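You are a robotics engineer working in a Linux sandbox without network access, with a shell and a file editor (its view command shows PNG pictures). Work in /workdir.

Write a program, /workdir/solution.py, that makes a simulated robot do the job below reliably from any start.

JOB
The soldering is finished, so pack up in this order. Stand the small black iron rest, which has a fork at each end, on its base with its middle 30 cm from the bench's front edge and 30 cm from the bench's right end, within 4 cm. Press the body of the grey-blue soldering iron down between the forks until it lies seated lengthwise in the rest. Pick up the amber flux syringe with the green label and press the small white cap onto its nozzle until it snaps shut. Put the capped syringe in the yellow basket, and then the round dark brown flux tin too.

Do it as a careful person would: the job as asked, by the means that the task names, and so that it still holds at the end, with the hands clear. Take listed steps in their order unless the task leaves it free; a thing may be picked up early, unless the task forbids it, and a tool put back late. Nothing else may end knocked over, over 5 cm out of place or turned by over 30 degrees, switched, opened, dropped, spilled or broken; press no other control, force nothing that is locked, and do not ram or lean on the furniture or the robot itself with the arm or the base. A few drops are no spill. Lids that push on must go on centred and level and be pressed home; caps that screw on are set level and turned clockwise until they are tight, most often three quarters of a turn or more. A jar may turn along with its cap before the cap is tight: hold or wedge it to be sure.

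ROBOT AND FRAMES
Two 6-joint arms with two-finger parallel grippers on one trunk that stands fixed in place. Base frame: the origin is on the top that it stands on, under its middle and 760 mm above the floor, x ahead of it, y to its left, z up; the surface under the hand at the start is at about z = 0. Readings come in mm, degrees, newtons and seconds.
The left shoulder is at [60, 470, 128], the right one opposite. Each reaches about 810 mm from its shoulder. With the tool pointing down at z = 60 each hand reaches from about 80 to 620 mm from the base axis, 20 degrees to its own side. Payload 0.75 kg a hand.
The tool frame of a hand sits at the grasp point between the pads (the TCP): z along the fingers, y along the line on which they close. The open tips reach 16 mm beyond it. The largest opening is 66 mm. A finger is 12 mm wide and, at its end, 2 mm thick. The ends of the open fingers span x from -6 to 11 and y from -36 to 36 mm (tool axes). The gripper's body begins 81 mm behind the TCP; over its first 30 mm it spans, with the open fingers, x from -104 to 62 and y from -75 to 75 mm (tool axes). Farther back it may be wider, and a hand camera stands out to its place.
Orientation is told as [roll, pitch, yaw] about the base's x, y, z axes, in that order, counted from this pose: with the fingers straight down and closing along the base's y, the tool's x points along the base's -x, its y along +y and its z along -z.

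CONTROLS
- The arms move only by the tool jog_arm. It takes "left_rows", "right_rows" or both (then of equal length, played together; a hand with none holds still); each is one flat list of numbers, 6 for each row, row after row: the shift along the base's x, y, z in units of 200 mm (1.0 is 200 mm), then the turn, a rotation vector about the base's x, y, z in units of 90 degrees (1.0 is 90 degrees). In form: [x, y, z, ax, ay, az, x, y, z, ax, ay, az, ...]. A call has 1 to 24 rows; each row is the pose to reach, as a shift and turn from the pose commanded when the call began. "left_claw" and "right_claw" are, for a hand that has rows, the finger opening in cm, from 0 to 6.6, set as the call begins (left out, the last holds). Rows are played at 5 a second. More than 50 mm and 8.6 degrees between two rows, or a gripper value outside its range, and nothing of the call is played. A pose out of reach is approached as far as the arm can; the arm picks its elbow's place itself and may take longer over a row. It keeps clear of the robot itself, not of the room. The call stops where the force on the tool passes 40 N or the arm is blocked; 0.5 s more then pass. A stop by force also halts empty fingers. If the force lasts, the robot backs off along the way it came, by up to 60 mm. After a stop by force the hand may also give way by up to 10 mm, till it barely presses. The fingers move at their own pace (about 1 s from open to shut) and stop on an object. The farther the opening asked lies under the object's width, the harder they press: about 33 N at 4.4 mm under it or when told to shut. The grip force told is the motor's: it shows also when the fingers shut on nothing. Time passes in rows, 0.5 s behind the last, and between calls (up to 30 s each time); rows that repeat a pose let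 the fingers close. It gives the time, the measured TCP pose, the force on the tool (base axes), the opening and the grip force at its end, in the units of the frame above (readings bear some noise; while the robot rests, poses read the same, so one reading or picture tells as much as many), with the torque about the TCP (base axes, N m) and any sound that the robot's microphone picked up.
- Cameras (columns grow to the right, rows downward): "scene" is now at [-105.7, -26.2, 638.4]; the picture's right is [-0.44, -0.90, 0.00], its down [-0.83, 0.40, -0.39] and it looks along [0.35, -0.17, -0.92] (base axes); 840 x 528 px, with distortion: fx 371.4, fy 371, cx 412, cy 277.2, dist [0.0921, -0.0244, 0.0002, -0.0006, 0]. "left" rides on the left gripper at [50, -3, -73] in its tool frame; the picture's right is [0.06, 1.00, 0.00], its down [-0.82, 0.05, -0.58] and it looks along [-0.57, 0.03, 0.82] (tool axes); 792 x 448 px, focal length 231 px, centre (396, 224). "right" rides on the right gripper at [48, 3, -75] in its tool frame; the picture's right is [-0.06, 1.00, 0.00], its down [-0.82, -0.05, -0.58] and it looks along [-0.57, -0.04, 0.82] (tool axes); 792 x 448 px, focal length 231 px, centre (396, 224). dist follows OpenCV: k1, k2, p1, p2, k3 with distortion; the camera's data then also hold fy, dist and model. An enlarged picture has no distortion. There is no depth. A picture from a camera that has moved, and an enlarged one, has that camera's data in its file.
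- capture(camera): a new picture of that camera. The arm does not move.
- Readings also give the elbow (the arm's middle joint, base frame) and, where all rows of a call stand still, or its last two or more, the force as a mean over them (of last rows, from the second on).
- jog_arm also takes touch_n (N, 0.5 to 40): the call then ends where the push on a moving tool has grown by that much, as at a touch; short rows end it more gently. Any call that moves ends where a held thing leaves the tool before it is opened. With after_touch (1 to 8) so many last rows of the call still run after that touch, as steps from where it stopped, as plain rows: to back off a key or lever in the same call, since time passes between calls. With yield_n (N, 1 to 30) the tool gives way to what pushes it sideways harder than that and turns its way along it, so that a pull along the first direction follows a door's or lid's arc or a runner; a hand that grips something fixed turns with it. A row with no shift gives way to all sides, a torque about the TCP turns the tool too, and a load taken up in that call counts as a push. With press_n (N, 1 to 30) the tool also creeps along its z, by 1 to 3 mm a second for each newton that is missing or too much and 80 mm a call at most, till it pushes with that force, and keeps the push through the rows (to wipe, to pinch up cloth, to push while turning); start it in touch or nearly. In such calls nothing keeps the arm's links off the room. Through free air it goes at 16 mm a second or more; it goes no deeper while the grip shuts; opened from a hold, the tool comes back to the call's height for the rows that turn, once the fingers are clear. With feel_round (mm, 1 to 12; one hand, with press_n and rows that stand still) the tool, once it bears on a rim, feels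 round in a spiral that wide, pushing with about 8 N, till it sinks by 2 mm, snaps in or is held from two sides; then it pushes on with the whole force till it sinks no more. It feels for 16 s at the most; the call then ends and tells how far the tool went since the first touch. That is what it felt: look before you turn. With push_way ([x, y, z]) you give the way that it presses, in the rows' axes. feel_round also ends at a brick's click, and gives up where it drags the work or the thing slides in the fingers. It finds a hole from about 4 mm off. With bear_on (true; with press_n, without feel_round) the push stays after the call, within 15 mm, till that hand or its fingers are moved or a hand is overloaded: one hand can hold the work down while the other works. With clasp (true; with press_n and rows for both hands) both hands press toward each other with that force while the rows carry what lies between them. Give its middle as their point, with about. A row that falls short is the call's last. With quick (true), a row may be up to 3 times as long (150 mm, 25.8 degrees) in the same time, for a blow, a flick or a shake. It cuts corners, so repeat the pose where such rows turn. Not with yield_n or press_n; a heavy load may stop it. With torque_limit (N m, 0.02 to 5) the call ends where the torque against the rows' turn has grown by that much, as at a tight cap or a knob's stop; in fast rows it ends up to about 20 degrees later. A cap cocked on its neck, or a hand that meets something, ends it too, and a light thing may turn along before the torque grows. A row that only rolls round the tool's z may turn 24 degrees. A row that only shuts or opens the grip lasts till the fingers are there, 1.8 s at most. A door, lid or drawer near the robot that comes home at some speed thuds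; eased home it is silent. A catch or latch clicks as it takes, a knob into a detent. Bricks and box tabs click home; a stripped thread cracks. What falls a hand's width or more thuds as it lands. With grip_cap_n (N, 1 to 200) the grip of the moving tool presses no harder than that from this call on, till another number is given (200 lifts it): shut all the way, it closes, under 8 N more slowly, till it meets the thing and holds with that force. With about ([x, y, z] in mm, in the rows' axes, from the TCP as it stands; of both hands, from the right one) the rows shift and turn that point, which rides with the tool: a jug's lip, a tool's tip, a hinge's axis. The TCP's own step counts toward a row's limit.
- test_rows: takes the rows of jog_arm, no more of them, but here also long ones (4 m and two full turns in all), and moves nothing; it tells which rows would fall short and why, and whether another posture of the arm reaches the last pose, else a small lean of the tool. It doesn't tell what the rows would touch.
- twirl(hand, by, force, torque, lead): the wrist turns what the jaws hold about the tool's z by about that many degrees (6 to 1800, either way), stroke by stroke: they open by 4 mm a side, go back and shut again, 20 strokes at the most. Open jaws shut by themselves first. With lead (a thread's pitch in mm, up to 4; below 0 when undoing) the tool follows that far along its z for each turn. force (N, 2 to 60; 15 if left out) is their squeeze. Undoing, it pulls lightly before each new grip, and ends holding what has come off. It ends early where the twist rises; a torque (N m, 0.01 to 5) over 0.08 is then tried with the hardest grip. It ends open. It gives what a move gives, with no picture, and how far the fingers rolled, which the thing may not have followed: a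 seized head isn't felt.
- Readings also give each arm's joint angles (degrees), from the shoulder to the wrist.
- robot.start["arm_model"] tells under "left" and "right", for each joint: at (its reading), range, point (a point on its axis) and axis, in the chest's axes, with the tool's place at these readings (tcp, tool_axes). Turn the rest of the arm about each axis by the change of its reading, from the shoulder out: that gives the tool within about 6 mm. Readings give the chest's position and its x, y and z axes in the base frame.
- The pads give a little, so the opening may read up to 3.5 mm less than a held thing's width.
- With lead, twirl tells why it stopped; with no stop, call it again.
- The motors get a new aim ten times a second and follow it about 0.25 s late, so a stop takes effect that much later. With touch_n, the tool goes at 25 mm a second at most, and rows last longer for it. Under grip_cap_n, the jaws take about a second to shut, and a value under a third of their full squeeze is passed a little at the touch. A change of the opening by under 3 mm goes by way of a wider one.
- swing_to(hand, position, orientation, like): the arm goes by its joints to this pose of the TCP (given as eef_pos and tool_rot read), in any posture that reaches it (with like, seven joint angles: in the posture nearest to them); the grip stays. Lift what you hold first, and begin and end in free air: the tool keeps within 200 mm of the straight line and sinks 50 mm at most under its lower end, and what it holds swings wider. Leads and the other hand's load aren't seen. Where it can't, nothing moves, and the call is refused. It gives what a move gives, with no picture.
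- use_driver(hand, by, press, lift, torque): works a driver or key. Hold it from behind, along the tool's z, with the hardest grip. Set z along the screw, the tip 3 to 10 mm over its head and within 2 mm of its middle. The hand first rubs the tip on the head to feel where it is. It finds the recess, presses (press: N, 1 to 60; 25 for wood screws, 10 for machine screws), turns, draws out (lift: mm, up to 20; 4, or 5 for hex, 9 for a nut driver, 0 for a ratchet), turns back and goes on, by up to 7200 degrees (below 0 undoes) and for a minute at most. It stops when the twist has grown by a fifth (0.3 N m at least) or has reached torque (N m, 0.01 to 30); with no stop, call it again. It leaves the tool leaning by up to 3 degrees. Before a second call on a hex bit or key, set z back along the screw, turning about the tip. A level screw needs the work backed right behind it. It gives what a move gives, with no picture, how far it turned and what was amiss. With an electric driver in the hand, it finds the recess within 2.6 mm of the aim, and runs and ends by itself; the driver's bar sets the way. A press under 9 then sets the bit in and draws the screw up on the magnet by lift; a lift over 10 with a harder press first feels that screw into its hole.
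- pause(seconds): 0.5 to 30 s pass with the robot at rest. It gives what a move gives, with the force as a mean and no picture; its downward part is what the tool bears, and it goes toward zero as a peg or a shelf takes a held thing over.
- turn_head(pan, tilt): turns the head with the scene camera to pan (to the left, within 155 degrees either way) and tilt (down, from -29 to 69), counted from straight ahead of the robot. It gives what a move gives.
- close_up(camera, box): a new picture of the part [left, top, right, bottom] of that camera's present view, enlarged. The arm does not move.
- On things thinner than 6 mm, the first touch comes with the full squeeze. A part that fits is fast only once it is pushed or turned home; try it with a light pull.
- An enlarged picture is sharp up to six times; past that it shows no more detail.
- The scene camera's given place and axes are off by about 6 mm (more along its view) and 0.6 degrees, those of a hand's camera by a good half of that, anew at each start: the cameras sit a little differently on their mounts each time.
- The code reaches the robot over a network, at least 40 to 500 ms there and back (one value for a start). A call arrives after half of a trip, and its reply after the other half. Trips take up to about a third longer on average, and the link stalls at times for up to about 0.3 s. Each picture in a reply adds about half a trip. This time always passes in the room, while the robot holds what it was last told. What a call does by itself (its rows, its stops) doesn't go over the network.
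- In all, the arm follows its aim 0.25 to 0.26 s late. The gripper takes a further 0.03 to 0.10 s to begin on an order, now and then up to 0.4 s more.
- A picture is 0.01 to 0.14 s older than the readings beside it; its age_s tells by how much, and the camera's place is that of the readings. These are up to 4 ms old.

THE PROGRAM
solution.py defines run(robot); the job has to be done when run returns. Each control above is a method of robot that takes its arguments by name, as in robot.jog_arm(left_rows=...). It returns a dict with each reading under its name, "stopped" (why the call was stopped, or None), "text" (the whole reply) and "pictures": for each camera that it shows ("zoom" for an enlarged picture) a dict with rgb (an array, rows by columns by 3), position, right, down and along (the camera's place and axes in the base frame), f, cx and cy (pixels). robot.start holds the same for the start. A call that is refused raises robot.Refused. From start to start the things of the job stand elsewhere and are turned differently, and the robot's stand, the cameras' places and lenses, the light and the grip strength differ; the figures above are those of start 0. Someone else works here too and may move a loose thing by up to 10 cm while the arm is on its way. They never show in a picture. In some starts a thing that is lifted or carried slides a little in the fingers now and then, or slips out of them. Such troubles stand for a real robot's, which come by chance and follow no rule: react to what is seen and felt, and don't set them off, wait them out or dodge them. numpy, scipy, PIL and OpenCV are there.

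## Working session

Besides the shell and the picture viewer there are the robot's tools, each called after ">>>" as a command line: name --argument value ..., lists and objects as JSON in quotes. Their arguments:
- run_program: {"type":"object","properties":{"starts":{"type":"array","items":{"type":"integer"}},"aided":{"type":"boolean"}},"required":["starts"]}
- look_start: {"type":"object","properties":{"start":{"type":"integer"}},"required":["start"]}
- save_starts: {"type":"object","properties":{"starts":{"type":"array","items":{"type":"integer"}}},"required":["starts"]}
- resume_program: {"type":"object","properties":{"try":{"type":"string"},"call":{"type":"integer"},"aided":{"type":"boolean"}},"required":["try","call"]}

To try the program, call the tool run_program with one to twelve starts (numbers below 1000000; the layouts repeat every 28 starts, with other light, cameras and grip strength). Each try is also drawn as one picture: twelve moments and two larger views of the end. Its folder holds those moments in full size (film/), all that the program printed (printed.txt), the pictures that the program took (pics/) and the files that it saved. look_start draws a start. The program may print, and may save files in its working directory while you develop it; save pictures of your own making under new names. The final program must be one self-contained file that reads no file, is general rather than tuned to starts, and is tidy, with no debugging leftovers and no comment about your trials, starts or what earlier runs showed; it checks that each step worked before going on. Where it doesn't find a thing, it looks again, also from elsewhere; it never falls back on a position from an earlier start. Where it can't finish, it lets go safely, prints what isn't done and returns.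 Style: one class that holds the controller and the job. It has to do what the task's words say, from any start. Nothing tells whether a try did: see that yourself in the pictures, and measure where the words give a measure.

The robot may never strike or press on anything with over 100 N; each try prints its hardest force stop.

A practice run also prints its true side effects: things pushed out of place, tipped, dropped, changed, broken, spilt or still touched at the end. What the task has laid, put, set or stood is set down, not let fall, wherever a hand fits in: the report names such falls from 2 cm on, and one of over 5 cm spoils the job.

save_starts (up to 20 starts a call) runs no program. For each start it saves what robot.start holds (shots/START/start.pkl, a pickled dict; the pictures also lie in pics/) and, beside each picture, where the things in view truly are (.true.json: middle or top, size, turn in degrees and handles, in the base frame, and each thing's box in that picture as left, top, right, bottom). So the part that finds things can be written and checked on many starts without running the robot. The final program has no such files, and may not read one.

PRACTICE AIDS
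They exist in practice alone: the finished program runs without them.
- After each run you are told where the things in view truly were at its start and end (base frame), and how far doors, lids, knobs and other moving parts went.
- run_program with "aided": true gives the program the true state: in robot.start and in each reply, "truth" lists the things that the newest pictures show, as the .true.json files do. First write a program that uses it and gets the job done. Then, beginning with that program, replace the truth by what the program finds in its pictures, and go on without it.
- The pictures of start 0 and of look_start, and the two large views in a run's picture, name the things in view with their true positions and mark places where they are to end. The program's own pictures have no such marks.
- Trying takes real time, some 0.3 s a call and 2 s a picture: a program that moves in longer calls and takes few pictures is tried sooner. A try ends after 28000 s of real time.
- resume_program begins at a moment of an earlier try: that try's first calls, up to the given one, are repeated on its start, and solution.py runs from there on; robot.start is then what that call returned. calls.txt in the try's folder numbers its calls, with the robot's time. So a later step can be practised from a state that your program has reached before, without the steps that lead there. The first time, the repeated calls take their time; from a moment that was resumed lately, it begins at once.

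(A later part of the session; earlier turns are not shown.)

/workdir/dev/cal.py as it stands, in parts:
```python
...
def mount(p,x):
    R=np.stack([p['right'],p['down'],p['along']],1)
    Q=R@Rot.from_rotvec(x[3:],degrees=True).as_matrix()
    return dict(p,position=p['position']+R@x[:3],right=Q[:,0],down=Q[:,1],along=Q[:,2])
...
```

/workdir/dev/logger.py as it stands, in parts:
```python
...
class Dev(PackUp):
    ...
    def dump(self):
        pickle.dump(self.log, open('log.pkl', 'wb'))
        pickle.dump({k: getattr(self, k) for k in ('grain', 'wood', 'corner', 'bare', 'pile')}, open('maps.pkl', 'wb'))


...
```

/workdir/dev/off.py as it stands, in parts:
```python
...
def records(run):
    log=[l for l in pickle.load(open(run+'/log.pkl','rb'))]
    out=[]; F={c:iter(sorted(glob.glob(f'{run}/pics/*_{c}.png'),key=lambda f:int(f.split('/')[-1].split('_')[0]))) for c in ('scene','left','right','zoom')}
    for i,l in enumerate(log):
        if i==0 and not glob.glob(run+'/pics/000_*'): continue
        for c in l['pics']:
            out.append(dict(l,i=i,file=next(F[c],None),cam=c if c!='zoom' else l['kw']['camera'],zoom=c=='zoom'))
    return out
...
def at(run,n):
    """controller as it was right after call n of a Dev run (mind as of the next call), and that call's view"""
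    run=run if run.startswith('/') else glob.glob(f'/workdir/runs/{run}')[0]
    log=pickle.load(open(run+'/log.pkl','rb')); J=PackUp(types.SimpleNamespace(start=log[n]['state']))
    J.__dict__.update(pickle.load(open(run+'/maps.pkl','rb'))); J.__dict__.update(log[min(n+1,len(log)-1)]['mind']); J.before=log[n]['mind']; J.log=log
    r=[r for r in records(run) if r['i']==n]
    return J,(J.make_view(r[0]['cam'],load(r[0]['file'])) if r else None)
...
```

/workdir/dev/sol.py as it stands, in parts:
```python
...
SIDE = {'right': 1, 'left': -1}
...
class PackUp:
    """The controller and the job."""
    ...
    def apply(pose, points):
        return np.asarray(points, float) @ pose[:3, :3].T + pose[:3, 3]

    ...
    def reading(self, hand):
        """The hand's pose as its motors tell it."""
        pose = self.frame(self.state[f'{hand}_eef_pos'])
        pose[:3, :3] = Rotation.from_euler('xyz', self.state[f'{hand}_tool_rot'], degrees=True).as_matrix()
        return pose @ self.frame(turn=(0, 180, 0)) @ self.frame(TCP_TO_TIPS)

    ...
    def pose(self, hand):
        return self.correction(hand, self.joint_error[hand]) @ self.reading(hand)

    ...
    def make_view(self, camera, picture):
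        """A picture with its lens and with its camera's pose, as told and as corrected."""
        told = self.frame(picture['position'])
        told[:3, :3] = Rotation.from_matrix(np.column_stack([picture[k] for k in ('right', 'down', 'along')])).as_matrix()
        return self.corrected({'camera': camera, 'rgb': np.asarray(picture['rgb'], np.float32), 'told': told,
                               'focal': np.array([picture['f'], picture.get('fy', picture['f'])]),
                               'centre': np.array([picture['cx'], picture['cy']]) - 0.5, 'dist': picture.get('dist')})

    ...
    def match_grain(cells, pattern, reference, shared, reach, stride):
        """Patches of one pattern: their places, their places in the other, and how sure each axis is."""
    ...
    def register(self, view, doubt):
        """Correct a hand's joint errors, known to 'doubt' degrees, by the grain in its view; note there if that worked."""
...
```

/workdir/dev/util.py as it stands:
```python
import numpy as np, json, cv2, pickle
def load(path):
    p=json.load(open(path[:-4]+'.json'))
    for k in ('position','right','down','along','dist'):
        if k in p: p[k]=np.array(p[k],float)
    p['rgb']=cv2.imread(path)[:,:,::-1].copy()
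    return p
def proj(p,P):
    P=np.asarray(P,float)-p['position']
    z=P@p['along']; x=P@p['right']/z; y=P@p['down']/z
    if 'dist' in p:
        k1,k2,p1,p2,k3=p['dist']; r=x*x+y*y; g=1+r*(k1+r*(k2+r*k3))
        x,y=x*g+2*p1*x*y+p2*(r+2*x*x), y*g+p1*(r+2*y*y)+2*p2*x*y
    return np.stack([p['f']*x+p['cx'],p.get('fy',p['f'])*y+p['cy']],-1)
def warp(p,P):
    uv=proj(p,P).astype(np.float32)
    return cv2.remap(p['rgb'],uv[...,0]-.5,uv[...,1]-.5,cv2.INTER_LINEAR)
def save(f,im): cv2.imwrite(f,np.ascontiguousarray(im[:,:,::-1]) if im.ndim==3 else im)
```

```bash
cd /workdir && cat > dev/t20.py <<'E'
from off import *
from multiprocessing import Pool
def one(run):
    cv2.setNumThreads(1); out=[]; J,_=at(run,30); log=J.log
    for r in records('/workdir/runs/'+run):
        if r['cam']=='scene' or r['zoom'] or r['name']!='capture': continue
        n=r['i']; h=r['cam']; J.state=dict(log[n]['state']); J.__dict__.update(log[min(n+1,len(log)-1)]['mind'])
        v=J.make_view(h,load(r['file'])); last=[]
        def m(*a):
            x=PackUp.match_grain(*a); last[:]=[J.apply(inv(v['pose']),x[0]),x[1],x[2]]; return x
        J.match_grain=m; J.register(v,2)
        if v['placed'] and len(last[0])>80: out.append(dict(n=n,h=h,q=np.delete(J.state[h+'_joint angles'],2),q7=J.state[h+'_joint angles'],reading=J.reading(h),true=J.pose(h),e=J.joint_error[h].copy(),told=v['told'],mount=J.mount[h],m=list(last),lead=J.lead[h],t=J.state['time']))
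    return run,out
if __name__=='__main__':
    D=dict(Pool(2).map(one,['019_start0','019_start2','019_start5','019_start11'])); pickle.dump(D,open('dev/regs.pkl','wb'))
    for run in ('019_start11','019_start2'):
        for h in SIDE:
            q=None; print(run,h)
            for d in D[run]:
                if d['h']==h and (q is None or abs(d['q']-q).max()>15): q=d['q']; print(d['n'],len(d['m'][0]),q.round().astype(int),d['e'].round(1))
E
time OMP_NUM_THREADS=1 python dev/t20.py
```

```text
019_start11 right
35 355 [ 80 -21 124   0  78  -9] [ 2.   1.  -0.6 -6.   0.2  2.8]
38 135 [ 65  10 111   7  59 -39] [ 2.1  0.8 -0.9 -6.1  0.3  3. ]
48 103 [ 72  10 114   6  56  59] [ 2.1  1.1 -1.2 -5.9  0.8  2.9]
61 190 [125 -15 139   6  56   6] [ 1.2  0.7 -0.5 -5.8  0.3  1.9]
69 138 [ 72   8 112   6  59  58] [ 2.2  1.1 -1.2 -6.1  0.7  3.1]
83 141 [ 95  -6 130   6  55  -5] [ 1.7  1.  -0.8 -5.9  0.4  2.7]
95 85 [130   4 129 -43  67  66] [ 1.2  0.7 -0.7 -6.1  0.1  2.4]
214 114 [ 39  -9 149  72  53 -69] [ 3.   0.9 -0.6 -5.2 -0.6  2.9]
234 214 [ 78  10 109   5  63 153] [ 1.7  1.2 -1.3 -5.5  0.8  2.4]
272 262 [ 72 -19 126   6  72   4] [ 2.2  1.  -0.7 -6.1  0.1  3.1]
329 186 [ 82 -13 119   5  73  27] [ 2.   0.9 -0.7 -5.9  0.2  2.8]
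369 87 [ 60 -14 142   6  52  26] [ 2.4  1.3 -1.  -6.   0.4  3.2]
380 262 [ 80 -11 108   5  82  19] [ 2.   1.  -0.7 -6.   0.3  2.8]
383 100 [ 49   5  90   6  84 -11] [ 2.4  0.5 -0.7 -6.4  0.4  3.3]
019_start11 left
30 281 [ 80 -22 124   0  78 -10] [ 2.1 -0.2  0.4  0.2 -2.3  4.1]
32 175 [ 64 -32 127   3  68 -14] [ 2.5 -0.5  0.5 -0.7 -2.2  4.7]
98 223 [79 34 71 48 64  0] [ 0.6 -0.2  0.7 -0.  -3.4  2.7]
266 353 [ 80  43  58  23  43 141] [ 0.4  0.2 -0.1 -0.3 -2.3  2.8]
323 366 [ 82  39  64  38  47 123] [ 0.4  0.3 -0.1 -0.2 -2.6  2.8]
386 221 [ 80  -9 106   1  85  18] [ 1.6  0.1  0.3  0.4 -2.3  3.4]
019_start2 right
32 417 [ 80 -22 124   0  78 -10] [ 2.5  0.8 -0.3 -5.4 -1.2  5.8]
36 89 [ 45   8 112   5  61  89] [ 2.7  0.5 -0.4 -5.9 -0.8  6.2]
56 101 [ 74 -34 152   6  62  85] [ 3.7  1.  -0.4 -5.8 -1.3  7.2]
76 95 [ 79 -18 148   6  51  92] [ 3.   1.  -0.5 -5.9 -1.1  6.7]
123 139 [ 60   8 112   5  62 146] [ 2.5  1.  -0.9 -5.8 -0.4  6.1]
136 174 [102 -12 121   6  72  53] [ 2.4  0.9 -0.4 -5.7 -1.2  5.7]
170 224 [ 96   7 114   5  60  33] [ 2.1  0.7 -0.4 -5.6 -1.2  5.5]
181 223 [ 41  -5 140  64  52  56] [ 3.   0.2 -0.3 -5.6 -2.   6.3]
019_start2 left
27 387 [ 80 -22 124   0  78  -9] [ 0.3  0.7 -0.7 -4.3  0.7 -1.1]
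29 130 [ 51 -14 113  13  63 -25] [ 1.2  1.2 -1.3 -4.5  1.1 -0.3]
103 176 [85 48 51  2 51  6] [ 0.8  1.2 -2.5 -3.9  1.9 -0.7]
153 470 [ 58  -1 100  29  74  70] [ 1.1  1.  -1.2 -4.6  1.1 -0. ]
166 132 [ 50 -14 114  14  62 -26] [ 1.1  1.3 -1.4 -4.4  1.  -0.3]
185 187 [ 88  27  83 -29  35 -42] [ 0.7  0.6 -1.3 -3.   0.9 -1.7]
194 93 [ 70  -7 108 -11  66  46] [ 0.7  0.5 -0.2 -4.4 -0.1 -0.5]
real	0m33.554s
user	0m55.046s
sys	0m1.193s
```

```bash
cd /workdir && wc -l src/p*.py && ls dev runs
```

```text
   95 src/p0.py
  195 src/p1.py
  273 src/p2.py
  122 src/p3.py
  183 src/p4.py
  142 src/p5.py
  298 src/p6.py
    4 src/p7.py
 1312 total
dev:
F.pkl
armfit.py
base.py
cal.py
d.sh
e1.py
e2.py
e3.py
ed.py
fric.py
full.py
logger.py
mock.py
off.py
pile.pkl
pile2.pkl
reg0.py
reg1.py
regs.pkl
sol.py
t1.py
t10.py
t11.py
t12.py
t13.py
t14.py
t15.py
t16.py
t17.py
t18.py
t19.py
t2.py
t20.py
t3.py
t4.py
t5.py
t6.py
t7.py
t8.py
t9.py
util.py
x.py

runs:
003_start0
004_start11
005_start11
006_start0
006_start5
006_start8
007_start39
007_start40
007_start45
008_start0
009_start0
009_start5
009_start8
010_start0
010_start5
010_start8
011_start0
012_start0
013_start0
014_start0
015_start0
016_start0
017_start0
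018_start0
019_start0
019_start11
019_start2
019_start5
```

```bash
cd /workdir && cat src/p0*.py src/p1*.py
```

```text
"""Pack up the soldering bench: rest, iron, capped syringe and flux tin.

The head camera is calibrated on the wood grain of the bench, which also gives a map of that grain.
Each hand camera is calibrated on its own fingers and finds its place on the map, which corrects the
motor readings. Things are found by colour and measured by fitting their outlines. Units are mm and
degrees; a pose is a 4 x 4 matrix in the base frame; a hand's pose is that of the point between its
fingertips.
"""
from functools import lru_cache, partial
from itertools import islice, product

import cv2
import numpy as np
from numpy.linalg import inv, norm
from scipy.ndimage import grey_dilation
from scipy.optimize import least_squares
from scipy.spatial import ConvexHull
from scipy.spatial.transform import Rotation

SIDE = {'right': 1, 'left': -1}
SHOULDER = {hand: np.array([60.0, -470.0 * side, 128.2]) for hand, side in SIDE.items()}
UPPER_ARM = np.array([60.0, 0.0, 300.0])
FOREARM = 300.0
WRIST_TO_TCP = 200.0
TCP_TO_TIPS = np.array([3.3, 0.0, 17.0])
JOINT_LOW = np.array([-170, -100, 22, -170, 15, -170])
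JOINT_HIGH = np.array([170, 67, 174, 170, 122, 170])
JOINT_MARGIN = np.array([12, 12, 36, 12, 12, 12])
STIFFNESS = np.array([1.0, 3.8, 5.5, 1.4, 1.2, 0.2])  # N m for each degree that a command leads its joint

MAP_CORNER = np.array([-260, -720])
MAP_SIZE = (780, 1140)
SURVEY_VIEWS = ((80, 69), (35, 42), (-40, 42), (-80, 69), (0, 69))
SEARCH_VIEWS = ((0, 69), (-70, 69), (70, 69))

RIM_HEIGHT = 94
PILE_HEIGHT = RIM_HEIGHT + 20  # allowed for broad things that lie across the basket's rim; slim ones get half
ROUND = ('cap', 'tin')

# Tones relative to the bench's wood: the usual value and the tolerance.
COLOURS = {
    'wood': ((-0.1, 0.06, 0.0), (0.6, 0.18, 0.035)),
    'black': ((-0.15, -0.25, 0.03), (0.45, 0.13, 0.035)),
    'blue': ((-0.1, -0.55, 0.02), (1.3, 0.17, 0.05)),
    'amber': ((0.25, 0.48, 0.18), (0.6, 0.27, 0.09)),
    'green': ((0.0, -0.35, 0.18), (0.8, 0.2, 0.09)),
    'white': ((0.95, -0.26, 0.03), (0.45, 0.15, 0.05)),
    'brown': ((-0.15, -0.04, 0.052), (0.7, 0.14, 0.03)),
    'yellow': ((0.2, 1.6, 0.9), (1.2, 1.6, 0.75)),
}
# How a thing looks from above: the heights of its origin and of its top, the radius of its corners, the
# least score of a match, and its patches of colour, each as (colour, least x, greatest x, half width).
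LOOKS = {
    'basket': (0, RIM_HEIGHT, 38, 0.25, [('yellow', -119, 119, 66)]),
    'syringe': (9, 10, 0, 0.4, [('amber', -36, -15, 9), ('green', -15, 21, 9), ('amber', 21, 36, 9), ('white', 36, 43, 6)]),
    'rest': (0, 8, 5, 0.5, [('black', -56, 56, 23)]),
    'iron': (8.5, 11, 4, 0.5, [('blue', -58, 58, 11)]),
    'tin': (5, 7, 27, 0.33, [('brown', -27, 27, 27)]),
    'cap': (6, 7, 7, 0.5, [('white', -7, 7, 7)]),
}
WIDTH = {'rest': 44, 'iron': 20, 'syringe': 18, 'cap': 13, 'tin': 53}
TIN_THICKNESS = 10
GRIP_POINT = {'rest': (-2, 0, 0.8), 'iron': (9, 0, -5.5), 'syringe': (-24, 0, -5.5), 'cap': (0, 0, -2.5), 'tin': (0, 0, -3)}

REST_GOAL = (300, 300, 0)  # from the bench's front right corner
IRON_SEAT = (-19, 0, 26.5)  # in the rest's frame
CAP_SEAT = (49, 0, 0)  # in the syringe's frame

PLAY = 20
RELEASE = 7
HOVER = 45
SAFE_GAP = 15
WALL_GAP = 5
PILE_GAP = 10
ROUNDS = 10


class PackUp:
    """The controller and the job."""

    def __init__(self, robot):
        self.robot = robot
        self.state = dict(robot.start)
        self.random = np.random.default_rng(0)
        self.shapes = self.make_shapes()
        self.mount = {camera: np.eye(4) for camera in ('scene', *SIDE)}
        self.joint_error = {hand: np.zeros(6) for hand in SIDE}
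        self.lead = {hand: np.zeros(6) for hand in SIDE}
        self.loads = {hand: {} for hand in SIDE}
        self.places = {'robot': np.eye(4)}
        self.cells = np.dstack([*(np.indices(MAP_SIZE) + MAP_CORNER[:, None, None]), np.zeros(MAP_SIZE)])
        self.grain = self.wood = self.bare = self.corner = self.pile = self.sound = None
        self.capped = False
        self.stowed = {}

    # ------------------------------------------------------------------ geometry

    @staticmethod
    def frame(shift=(0, 0, 0), turn=(0, 0, 0)):
        """The pose with this position and rotation vector."""
        pose = np.eye(4)
        pose[:3, :3] = cv2.Rodrigues(np.radians(np.asarray(turn, float)))[0]
        pose[:3, 3] = shift
        return pose

    @staticmethod
    def apply(pose, points):
        return np.asarray(points, float) @ pose[:3, :3].T + pose[:3, 3]

    @staticmethod
    def step_to(start, end):
        """The shift and the rotation vector, in base axes, that lead from one pose to another."""
        turn = Rotation.from_matrix(end[:3, :3] @ start[:3, :3].T).as_rotvec(degrees=True)
        return np.r_[end[:3, 3] - start[:3, 3], turn]

    @staticmethod
    def heading(pose):
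        return np.degrees(np.arctan2(pose[1, 0], pose[0, 0]))

    def stepped(self, pose, step):
        result = self.frame(turn=step[3:]) @ pose
        result[:3, 3] = pose[:3, 3] + step[:3]
        return result

    def raised(self, pose, height):
        return self.frame((0, 0, height)) @ pose

    def backed(self, pose):
        return pose @ self.frame((0, 0, -HOVER))

    def pointing_down(self, point, yaw, pitch=0):
        """A hand pose with its x axis (the camera's side) toward yaw, leaning to that side by pitch."""
        return self.frame(point, (0, 0, yaw)) @ self.frame(turn=(0, pitch, 0)) @ self.frame(turn=(180, 0, 0))

    # ------------------------------------------------------------------ shapes, as lists of convex parts

    @staticmethod
    def part(points):
        hull = ConvexHull(points)
        return {'points': hull.points, 'faces': hull.simplices, 'planes': np.unique(hull.equations.round(5), axis=0)}

    def moved(self, pose, parts):
        return [{'points': self.apply(pose, part['points']), 'faces': part['faces'], 'planes': part['planes'] @ inv(pose)}
                for part in parts]

    def box(self, xs, ys, zs):
        return self.part(list(product(xs, ys, zs)))

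    def slab(self, *levels):
        """A part through level rounded rectangles, each as (z, half length, half width, corner radius)."""
        arc = np.radians(np.linspace(0, 90, 7))
        return self.part([(sx * (length - radius + radius * np.cos(a)), sy * (width - radius + radius * np.sin(a)), z)
                          for z, length, width, radius in levels for sx, sy, a in product((1, -1), (1, -1), arc)])

    def disc(self, *levels):
        """A part that is round about z, through (z, radius) levels."""
        return self.slab(*[(z, radius, radius, radius) for z, radius in levels])

    def rod(self, *sections, widen=1.0):
        """A part that is round about x, through (x, radius) sections."""
        return self.part([(x, widen * radius * np.cos(a), radius * np.sin(a))
                          for x, radius in sections for a in np.radians(np.arange(0, 360, 15))])

    def make_shapes(self):
        forks = [self.box(xs, ys, zs) for xs in ((30, 38), (-50, -42))
                 for ys, zs in (((-12, 12), (4, 18)), ((12, 17), (4, 28)), ((-17, -12), (4, 28)))]
        mast = [self.disc((0, 50), (65, 50)), self.disc((65, 35), (100, 35)),
                *self.moved(self.frame((0, 0, 80), (0, -17.4, 0)), [self.disc((0, 18), (480, 18))])]
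        base = [self.disc((0, 102), (20, 102)), self.disc((20, 70), (85, 70)), self.disc((85, 42), (150, 42)),
                self.box((-198, -60), (-50, 50), (0, 70))]
        return {
            'robot': mast + [part for x, y, _ in SHOULDER.values() for part in self.moved(self.frame((x, y, 0)), base)],
            'fence': [self.box((-400, -60), (-1, 1), (195, 260))],
            'forearm': [self.box((-22, 22), (-38, 38), (0, FOREARM + 20))],
            'wrist': [self.box((-25, 19), (-75, 75), (-130, -92)), self.box((19, 60), (-14, 14), (-128, -88)),
                      self.box((-108, -25), (-24, 24), (-175, -113)), self.box((-45, 35), (-40, 40), (-217, -120))],
            'rest': [self.slab((0, 56, 22, 5), (4, 56, 22, 5)), *forks],
            'iron': [self.slab((-8.5, 56, 8.2, 3), (-6.7, 57.7, 10, 4), (6.7, 57.7, 10, 4), (8.5, 56, 8.2, 3)),
                     self.rod((57.8, 7), (69, 4)), self.rod((69, 2.6), (105, 2.6), (117.3, 0.3))],
            'syringe': [self.rod((-43, 9), (-37, 9), widen=4 / 3), self.rod((-37, 9), (-15, 9)),
                        self.rod((-15, 9), (21, 9)), self.rod((21, 9), (36, 9)), self.rod((36, 8.6), (43, 5))],
            'cap': [self.disc((-6, 6.1), (5, 6.1), (6, 5.4))],
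            'tin': [self.disc((-5, 26), (4, 26)), self.disc((4, 26.2), (5, 26.2))],
            'hollow': [self.slab((4, 91, 31, 24), (86, 110, 56, 30), (PILE_HEIGHT, 111, 57, 30))],
            'basket': [self.slab((0, 93, 33, 24), (86, 112, 58, 30)),
                       self.slab((86, 119.5, 66, 38), (RIM_HEIGHT, 119.5, 66, 38))],
        }

    @lru_cache(maxsize=32)
    def fingers(self, opening):
        """Both fingers, through sections given as (z, least x, greatest x, inner y, outer y)."""
        tip, knee, root = (0, -4.7, 4.7, 0, 0.4), (-45, -19.6, 12.6, 3.7, 23), (-70, -28, 23, 6, 27.3)
        slide = (-90, -24, 18, 7, 27.3)
        return [self.part([(x, side * (opening / 2 + y), z) for z, *span in pair for x in span[:2] for y in span[2:]])
                for pair in ((tip, knee), (knee, root, slide)) for side in (1, -1)]

    def scenery(self, *skip):
        """The pose and the parts of everything known, but for the things and hands to skip."""
        items = [(pose, self.shapes[name]) for name, pose in self.places.items() if name not in skip]
        for hand in (hand for hand in SIDE if hand not in skip):
            items.append((self.pose(hand), self.fingers(self.opening(hand))))
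            items += [(self.held(hand, name), self.shapes[name]) for name in self.loads[hand] if name not in skip]
        return items

    def skin(self, parts):
        """Points spread over the parts' surfaces, about 4 mm apart."""
        for part in (part for part in parts if 'skin' not in part):
            corners = part['points'][part['faces']]
            areas = norm(np.cross(corners[:, 1] - corners[:, 0], corners[:, 2] - corners[:, 0]), axis=1) / 2
            faces = self.random.choice(corners, int(areas.sum() / 16), p=areas / areas.sum())
            weights = self.random.dirichlet((1, 1, 1), len(faces))
            part['skin'] = np.vstack([part['points'], np.einsum('ij,ijk->ik', weights, faces)])
        return np.vstack([part['skin'] for part in parts])

    @staticmethod
    def outside(part, points):
        """How far each point lies outside a part."""
        return (points @ part['planes'][:, :3].T + part['planes'][:, 3]).max(-1)

    def gap(self, pose, parts, points):
        """The least distance between the parts and the points, counted up to 30 mm."""
        points, least = self.apply(inv(pose), points), 30
        for part in parts:
            near = points
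            for axis, (low, high) in enumerate(zip(part['points'].min(0) - least, part['points'].max(0) + least)):
                near = near[(near[:, axis] > low) & (near[:, axis] < high)]
            least = self.outside(part, near).min(initial=least)
        return least

    # ------------------------------------------------------------------ kinematics

    def links(self, hand, joints):
        """Poses of the forearm (at the elbow) and of the hand."""
        side = SIDE[hand]
        upper = self.frame(SHOULDER[hand], (0, 0, side * joints[0])) @ self.frame(turn=(0, joints[1], 0))
        fore = upper @ self.frame(UPPER_ARM, (0, joints[2], 0)) @ self.frame(turn=(0, 0, side * joints[3]))
        wrist = fore @ self.frame((0, 0, FOREARM), (0, joints[4], 0)) @ self.frame(turn=(0, 0, side * joints[5]))
        return fore, wrist @ self.frame(TCP_TO_TIPS + (0, 0, WRIST_TO_TCP))

    def solve(self, hand, pose):
        """True joint angles for a hand pose, with the elbow up; the arm is stretched if it is too far."""
        side = SIDE[hand]
        x, y, z = self.apply(pose, -TCP_TO_TIPS - (0, 0, WRIST_TO_TCP)) - SHOULDER[hand]
        reach, upper = norm((x, y, z)), norm(UPPER_ARM)
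        crank = np.arctan2(UPPER_ARM[0], UPPER_ARM[2])
        lift = np.arccos(min(1, (reach ** 2 + upper ** 2 - FOREARM ** 2) / (2 * reach * upper)))
        bend = np.arccos(min(1, (reach ** 2 - upper ** 2 - FOREARM ** 2) / (2 * upper * FOREARM)))
        waist, shoulder, elbow = np.degrees([np.arctan2(y, x), np.arccos(z / reach) - lift - crank, bend + crank])
        rest = inv(self.frame(turn=(0, 0, waist)) @ self.frame(turn=(0, shoulder + elbow, 0))) @ pose
        roll, pitch, twist = np.degrees([np.arctan2(rest[1, 2], rest[0, 2]), np.arccos(np.clip(rest[2, 2], -1, 1)),
                                         np.arctan2(rest[2, 1], -rest[2, 0])])
        return np.array([side * waist, shoulder, elbow, side * roll, pitch, side * twist])

    def joint_room(self, hand, pose):
        """How much of its usual margin the tightest joint has left at a pose."""
        joints = self.solve(hand, pose) - self.joint_error[hand]
        return min(((joints - JOINT_LOW) / JOINT_MARGIN).min(), (JOINT_HIGH - joints).min() / JOINT_MARGIN.min())

    def reading(self, hand):
        """The hand's pose as its motors tell it."""
        pose = self.frame(self.state[f'{hand}_eef_pos'])
        pose[:3, :3] = Rotation.from_euler('xyz', self.state[f'{hand}_tool_rot'], degrees=True).as_matrix()
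        return pose @ self.frame(turn=(0, 180, 0)) @ self.frame(TCP_TO_TIPS)

    def joints(self, hand):
        return self.solve(hand, self.reading(hand))

    def correction(self, hand, error):
        """What turns the present readings into true poses, if the joints are off by error."""
        joints = np.delete(self.state[f'{hand}_joint angles'], 2)
        return self.links(hand, joints + error)[1] @ inv(self.links(hand, joints)[1])

    def pose(self, hand):
        return self.correction(hand, self.joint_error[hand]) @ self.reading(hand)

    def held(self, hand, name):
        return self.pose(hand) @ self.loads[hand][name]

    def opening(self, hand):
        return self.state[f'{hand}_width']

    def call(self, control, **arguments):
        """Use a control; keep track of the last sound, and of how far the joints creep toward their commands."""
        commands = {hand: self.joints(hand) + self.lead[hand] for hand in SIDE}
        reply = getattr(self.robot, control)(**arguments)
        self.state.update(reply)
        self.sound = reply.get('heard') or self.sound
        self.lead = {hand: commands[hand] - self.joints(hand) for hand in SIDE}
        return reply
```

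```bash
cd /workdir && cat src/p2*.py
```

```text
    # ------------------------------------------------------------------ pictures

    def make_view(self, camera, picture):
        """A picture with its lens and with its camera's pose, as told and as corrected."""
        told = self.frame(picture['position'])
        told[:3, :3] = Rotation.from_matrix(np.column_stack([picture[k] for k in ('right', 'down', 'along')])).as_matrix()
        return self.corrected({'camera': camera, 'rgb': np.asarray(picture['rgb'], np.float32), 'told': told,
                               'focal': np.array([picture['f'], picture.get('fy', picture['f'])]),
                               'centre': np.array([picture['cx'], picture['cy']]) - 0.5, 'dist': picture.get('dist')})

    def corrected(self, view):
        """Bring the pose of a camera's newest view up to date with the calibration."""
        camera = view['camera']
        view['pose'] = view['told'] @ self.mount[camera]
        if camera in SIDE:
            view['pose'] = self.correction(camera, self.joint_error[camera]) @ view['pose']
        return view

    def capture(self, camera):
        return self.make_view(camera, self.call('capture', camera=camera)['pictures'][camera])

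    def close_up(self, view, point, radius):
        """An enlarged picture of the ball round a point, by the camera that has just taken the view."""
        middle = self.project(view, point)
        half = max(radius * view['focal'][0] / self.apply(inv(view['pose']), point)[2], view['rgb'].shape[0] / 12)
        size = view['rgb'].shape[1::-1]
        middle = np.clip(middle, 0, size)
        box = np.clip([middle - half, middle + half], 0, size).round().astype(int).ravel().tolist()
        return self.make_view(view['camera'], self.call('close_up', camera=view['camera'], box=box)['pictures']['zoom'])

    def look_round(self, pan, tilt):
        if norm(np.subtract(self.state['head pan, tilt'], (pan, tilt))) > 1:
            self.call('turn_head', pan=pan, tilt=tilt)
        return self.capture('scene')

    def project(self, view, points):
        local = self.apply(inv(view['pose']), points)
        flat = local[..., :2] / np.maximum(local[..., 2:], 1)
        if view['dist'] is not None:
            k1, k2, p1, p2, k3 = view['dist']
            square = np.minimum((flat ** 2).sum(-1, keepdims=True), 3)
            flat = (flat * (1 + square * (k1 + square * (k2 + square * k3)) + 2 * (flat @ (p2, p1))[..., None])
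                    + square * (p2, p1))
        return flat * view['focal'] + view['centre']

    @staticmethod
    def within(view, pixels):
        return ((pixels > 2) & (pixels < np.subtract(view['rgb'].shape[1::-1], 3))).all(-1)

    @staticmethod
    def sample(image, pixels):
        return cv2.remap(image, pixels.astype(np.float32), None, cv2.INTER_LINEAR, borderMode=cv2.BORDER_REPLICATE)

    @staticmethod
    def blur(image, sigma):
        return cv2.GaussianBlur(np.asarray(image, np.float32), (0, 0), sigma)

    @staticmethod
    def tones(rgb):
        """Brightness, warmth and greenness, on a logarithmic scale."""
        red, green, blue = np.moveaxis(np.log(rgb + 10), -1, 0)
        return np.stack([(red + green + blue) / 3, red - blue, green - (red + blue) / 2], -1)

    def from_above(self, view, cells, screens=()):
        """The view's colours at a grid of points, and which of them it shows beside the screening things."""
        pixels = self.project(view, cells)
        free = np.ones(view['rgb'].shape[:2], np.uint8)
        for pose, parts in screens:
            for part in parts:
                points = self.apply(pose, part['points'])
                if self.apply(inv(view['pose']), points)[:, 2].min() > 1:
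                    cv2.fillConvexPoly(free, cv2.convexHull(self.project(view, points).astype(np.int32)), 0)
        free = cv2.erode(free, np.ones((9, 9)))
        return self.sample(view['rgb'], pixels), self.within(view, pixels) & (self.sample(free, pixels) > 0)

    @staticmethod
    def window(point, radius):
        """The slices of the map that lie round a point."""
        middle = np.round(point[:2] - MAP_CORNER).astype(int)
        return tuple(slice(np.clip(m - radius, 0, size - 1), max(m + radius, 1)) for m, size in zip(middle, MAP_SIZE))

    # ------------------------------------------------------------------ calibration on the wood grain

    def usual_tones(self, rgb, mask):
        return np.median(self.tones(self.blur(rgb, 1.2))[mask], axis=0) if mask.any() else 0

    def grain_of(self, view, cells, likely):
        """The wood's pattern at a grid of points on the bench, and where it is seen; 'likely' marks mostly wood."""
        rgb, shown = self.from_above(view, cells, self.scenery())
        tones = self.tones(self.blur(rgb, 1.2)) - self.usual_tones(rgb, likely & shown)
        usual, tolerance = COLOURS['wood']
        wood = shown & (abs(tones - usual) < tolerance).all(-1)
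        wood = cv2.erode(cv2.medianBlur(wood.astype(np.uint8), 5), np.ones((5, 5)))

        def smooth(image, sigma):
            return self.blur(image * wood, sigma) / (self.blur(wood, sigma) + 1e-4)

        pattern = tones[..., 0] - smooth(tones[..., 0], 6)
        return (wood * pattern / np.sqrt(smooth(pattern ** 2, 8) + 2e-5)).astype(np.float32), wood > 0

    @staticmethod
    def match_grain(cells, pattern, reference, shared, reach, stride):
        """Patches of one pattern: their places, their places in the other, and how sure each axis is."""
        half, found = 17, []
        cover = cv2.blur(shared.astype(np.float32), (2 * half + 1, 2 * half + 1))
        edge = half + reach
        for i, j in product(*(range(edge, size - edge, stride) for size in shared.shape)):
            if cover[i, j] < 0.7:
                continue
            scores = cv2.matchTemplate(reference[i - edge:i + edge + 1, j - edge:j + edge + 1],
                                       pattern[i - half:i + half + 1, j - half:j + half + 1], cv2.TM_CCORR_NORMED)
            _, best, _, (b, a) = cv2.minMaxLoc(scores)
            if best > 0.5 and 0 < a < 2 * reach and 0 < b < 2 * reach:
                before, after = scores[(a - 1, a), (b, b - 1)], scores[(a + 1, a), (b, b + 1)]
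                sharpness = 2 * best - before - after + 1e-6
                shift = np.subtract((a, b), reach) + (after - before) / (2 * sharpness)
                found.append([cells[i, j], cells[i, j] + (*shift, 0), (*np.sqrt(sharpness * 10), 0)])
        return np.reshape(found, (-1, 3, 3)).transpose(1, 0, 2)

    @staticmethod
    def on_bench(pose, rays):
        """Where rays, given in the frame of a camera with this pose, meet the bench."""
        rays = rays @ pose[:3, :3].T
        return pose[:3, 3] - rays * pose[2, 3] / rays[:, 2:]

    def calibrate_head(self):
        """Find the head camera's mount that makes its views of the bench agree, and map the grain."""
        views = [self.look_round(*head) for head in SURVEY_VIEWS]
        beside_mast = (abs(self.cells[..., 0] - 30) < 70) & (abs(abs(self.cells[..., 1]) - 200) < 120)
        mount = np.zeros(6)

        def disagreement(guess):
            poses = [view['told'] @ self.frame(guess[:3], guess[3:]) for view in views]
            gaps = [((self.on_bench(pose, rays) - self.on_bench(poses[-1], others)) * weights).ravel()
                    for pose, (rays, others, weights) in zip(poses, pairs)]
            return np.concatenate([*gaps, guess / (25, 25, 40, 3, 3, 3)])

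        for reach, scales in ((36, (8, 2, 0.5)), (5, (0.2,)), (0, ())):
            for view in views:
                view['pose'] = view['told'] @ self.frame(mount[:3], mount[3:])
            patterns, woods = zip(*(self.grain_of(view, self.cells, beside_mast) for view in views))
            pairs = []
            for view, pattern, wood in zip(views[:-1] if reach else (), patterns, woods):
                here, there, weights = self.match_grain(self.cells, pattern, patterns[-1], wood & woods[-1], reach, 18)
                pairs.append((self.apply(inv(view['pose']), here), self.apply(inv(views[-1]['pose']), there), weights))
            for scale in scales:
                mount = least_squares(disagreement, mount, loss='cauchy', f_scale=scale).x
        self.mount['scene'] = self.frame(mount[:3], mount[3:])
        self.wood = np.any(woods, axis=0)
        self.grain = (np.sum(patterns, axis=0) / np.maximum(np.sum(woods, axis=0), 1)).astype(np.float32)

    def register(self, view, doubt):
        """Correct a hand's joint errors, known to 'doubt' degrees, by the grain in its view; note there if that worked."""
        hand = view['camera']
        known, mounted = self.joint_error[hand], view['told'] @ self.mount[hand]
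        window = self.window(view['pose'][:3, 3], 330)
        cells, agree = self.cells[window], []

        def misfit(error):
            gaps = (self.on_bench(self.correction(hand, error) @ mounted, rays) - there) * weights
            return np.r_[gaps.ravel(), 0.15 * (error - known) / doubt]

        for reach, scales in ((int(12 + 8 * doubt), (6, 2, 0.5)), (8, (0.5, 0.2)), (4, (0.2,))):
            pattern, wood = self.grain_of(self.corrected(view), cells, self.wood[window])
            here, there, weights = self.match_grain(cells, pattern, self.grain[window], wood & self.wood[window], reach, 13)
            rays = self.apply(inv(view['pose']), here)
            for scale in scales:
                self.joint_error[hand] = least_squares(misfit, self.joint_error[hand], loss='cauchy', f_scale=scale).x
            agree = norm(misfit(self.joint_error[hand])[:-6].reshape(-1, 3), axis=1) < 0.5
        view['placed'] = sum(agree) >= max(25, 0.6 * len(agree))
        if not view['placed']:
            self.joint_error[hand] = known
        self.corrected(view)

    def look(self, hand):
        view = self.capture(hand)
        self.register(view, 0.7)
        return view

    def calibrate_hand(self, view):
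        """Find a hand camera's mount from the fingers in its view, then the joint errors."""
        hand = view['camera']
        told = self.reading(hand)
        fingers = self.fingers(self.opening(hand))
        seen, quality = told, 0
        for spread in ((5, 5, 7, 0, 0, 0), (2, 2, 2, 0.2, 0.2, 0.2)):
            seen, quality = self.fit(fingers[:2], seen, [{**view, 'pose': view['told']}], spread, [(seen, fingers[2:])])
        if quality > 0.6:
            self.mount[hand] = inv(view['told']) @ told @ inv(seen) @ view['told']
            self.register(view, 3)

    # ------------------------------------------------------------------ fitting outlines

    def hidden(self, eye, points, pose, part, margin):
        """Which points have a convex part, grown by margin, between them and the eye."""
        planes, local = part['planes'], inv(pose)
        start = self.apply(local, eye) @ planes[:, :3].T + planes[:, 3] - margin
        end = self.apply(local, points) @ planes[:, :3].T + planes[:, 3] - margin
        crossing = start / np.where(start == end, 1e-9, start - end)
        enters = np.where(end <= start, crossing, 0).max(1).clip(0)
        return enters < np.where(end > start, crossing, 1).min(1).clip(None, 1)

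    def outline(self, parts, pose, view, screens):
        """Points on the visible outlines of the parts, and the outlines' normals in the picture."""
        points, normals = [], []
        spacing = norm(np.ptp(np.vstack([part['points'] for part in parts]), axis=0)) ** 0.5 / 7
        for part in parts:
            corners = self.apply(pose, part['points'])
            ring = corners[cv2.convexHull(self.project(view, corners).astype(np.float32), returnPoints=False).ravel()]
            ring = np.vstack([ring, ring[0]])
            run = np.r_[0, np.cumsum(norm(np.diff(ring, axis=0), axis=1))]
            marks = np.arange(spacing / 2, run[-1], spacing)
            points.append(np.column_stack([np.interp(marks, run, column) for column in ring.T]))
            along = np.diff(self.project(view, ring), axis=0)[np.searchsorted(run, marks) - 1]
            normals.append(along[:, ::-1] * (1, -1) / (norm(along, axis=1, keepdims=True) + 1e-9))
        points, normals = np.vstack(points), np.vstack(normals)
        visible = self.within(view, self.project(view, points))
        for place, screen, margin in [(pose, parts, -0.2), *((*screen, 0.7) for screen in screens)]:
            for part in screen:
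                visible &= ~self.hidden(view['pose'][:3, 3], points, place, part, margin)
        return points[visible], normals[visible]

    def edge_profiles(self, points, normals, pose, view, reach, tolerance):
        """For each outline point: how edge-like the view is along its normal, and how a change of pose moves it."""
        scale = view['focal'][0] / np.median(self.apply(inv(view['pose']), points)[:, 2])
        step = max(0.5, 0.12 * scale)
        count = int(min(reach * scale / step, 300)) + 6
        pixels = self.project(view, points)
        lines = pixels[:, None] + normals[:, None] * step * np.arange(-count, count + 1)[:, None]
        sideways = normals[:, None, ::-1] * (2 * step, -2 * step)
        image = self.blur(view['rgb'], 1.2 * step)
        tones = self.tones(np.mean([self.sample(image, lines + k * sideways) for k in (-1, 0, 1)], axis=0))
        change = np.pad(norm((tones[:, 4:] - tones[:, :-4]) * (1, 1.25, 2.5), axis=2), ((0, 0), (2, 2)))
        peaks = (change >= cv2.dilate(change, np.ones((1, 5)))) * change ** 3 / (change ** 3 + 0.09 ** 3)
        width = max(tolerance * scale / step, 1.8)
        profiles = np.max([np.roll(peaks, k, axis=1) * np.exp(-0.5 * (k / width) ** 2)
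                           for k in range(-int(2.5 * width), int(2.5 * width) + 1)], axis=0)
        profiles[:, (0, -1)] = 0
        local = self.apply(inv(pose), points)
        slopes = [((self.project(view, self.apply(pose @ self.frame(d[:3], d[3:]), local)) - pixels) * normals).sum(1)
                  for d in np.eye(6) * 0.1]
        return profiles.astype(np.float32), np.array(slopes) / (0.1 * step)

    def fit(self, parts, pose, views, spread, screens):
        """The pose near a guess at which the parts' outlines lie on edges, and the share of them that does.

        The spread tells how far the guess may be off, as shifts and turns along the guess's own axes.
        """
        guess, spread, total, quality = pose, np.array(spread, float), np.zeros(6), 0.0
        for share, tolerance in ((1, 1.0), (0.4, 0.6), (0.15, 0.4)):
            reach = 3 + 3 * share * spread.max()
            outlines = [self.outline(parts, pose, view, screens) for view in views]
            evidence = [self.edge_profiles(points, normals, pose, view, reach, tolerance)
                        for view, (points, normals) in zip(views, outlines) if len(points)]
            count = sum(len(profiles) for profiles, _ in evidence)
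            if count < 12:
                return guess, 0.0
            mean, scatter = np.zeros(6), np.diag(spread * share)
            for _ in range(7):
                tries = mean + self.random.normal(size=(1200, len(scatter))) @ scatter
                scores = sum(self.sample(profiles, np.dstack(np.broadcast_arrays(
                    tries @ slopes + profiles.shape[1] // 2, np.arange(len(profiles))))).sum(1)
                    for profiles, slopes in evidence) / count
                best = np.argsort(0.004 * (((total + tries) / (spread + 1e-9)) ** 2).sum(1) - scores)[:40]
                mean, quality = tries[best[:5]].mean(0), scores[best[0]]
                scatter = (tries[best] - mean) / np.sqrt(len(best))
            total += mean
            pose = guess @ self.frame(total[:3], total[3:])
        return pose, float(quality)

    @staticmethod
    def best(fits):
        return max(fits, key=lambda found: found[1])
```

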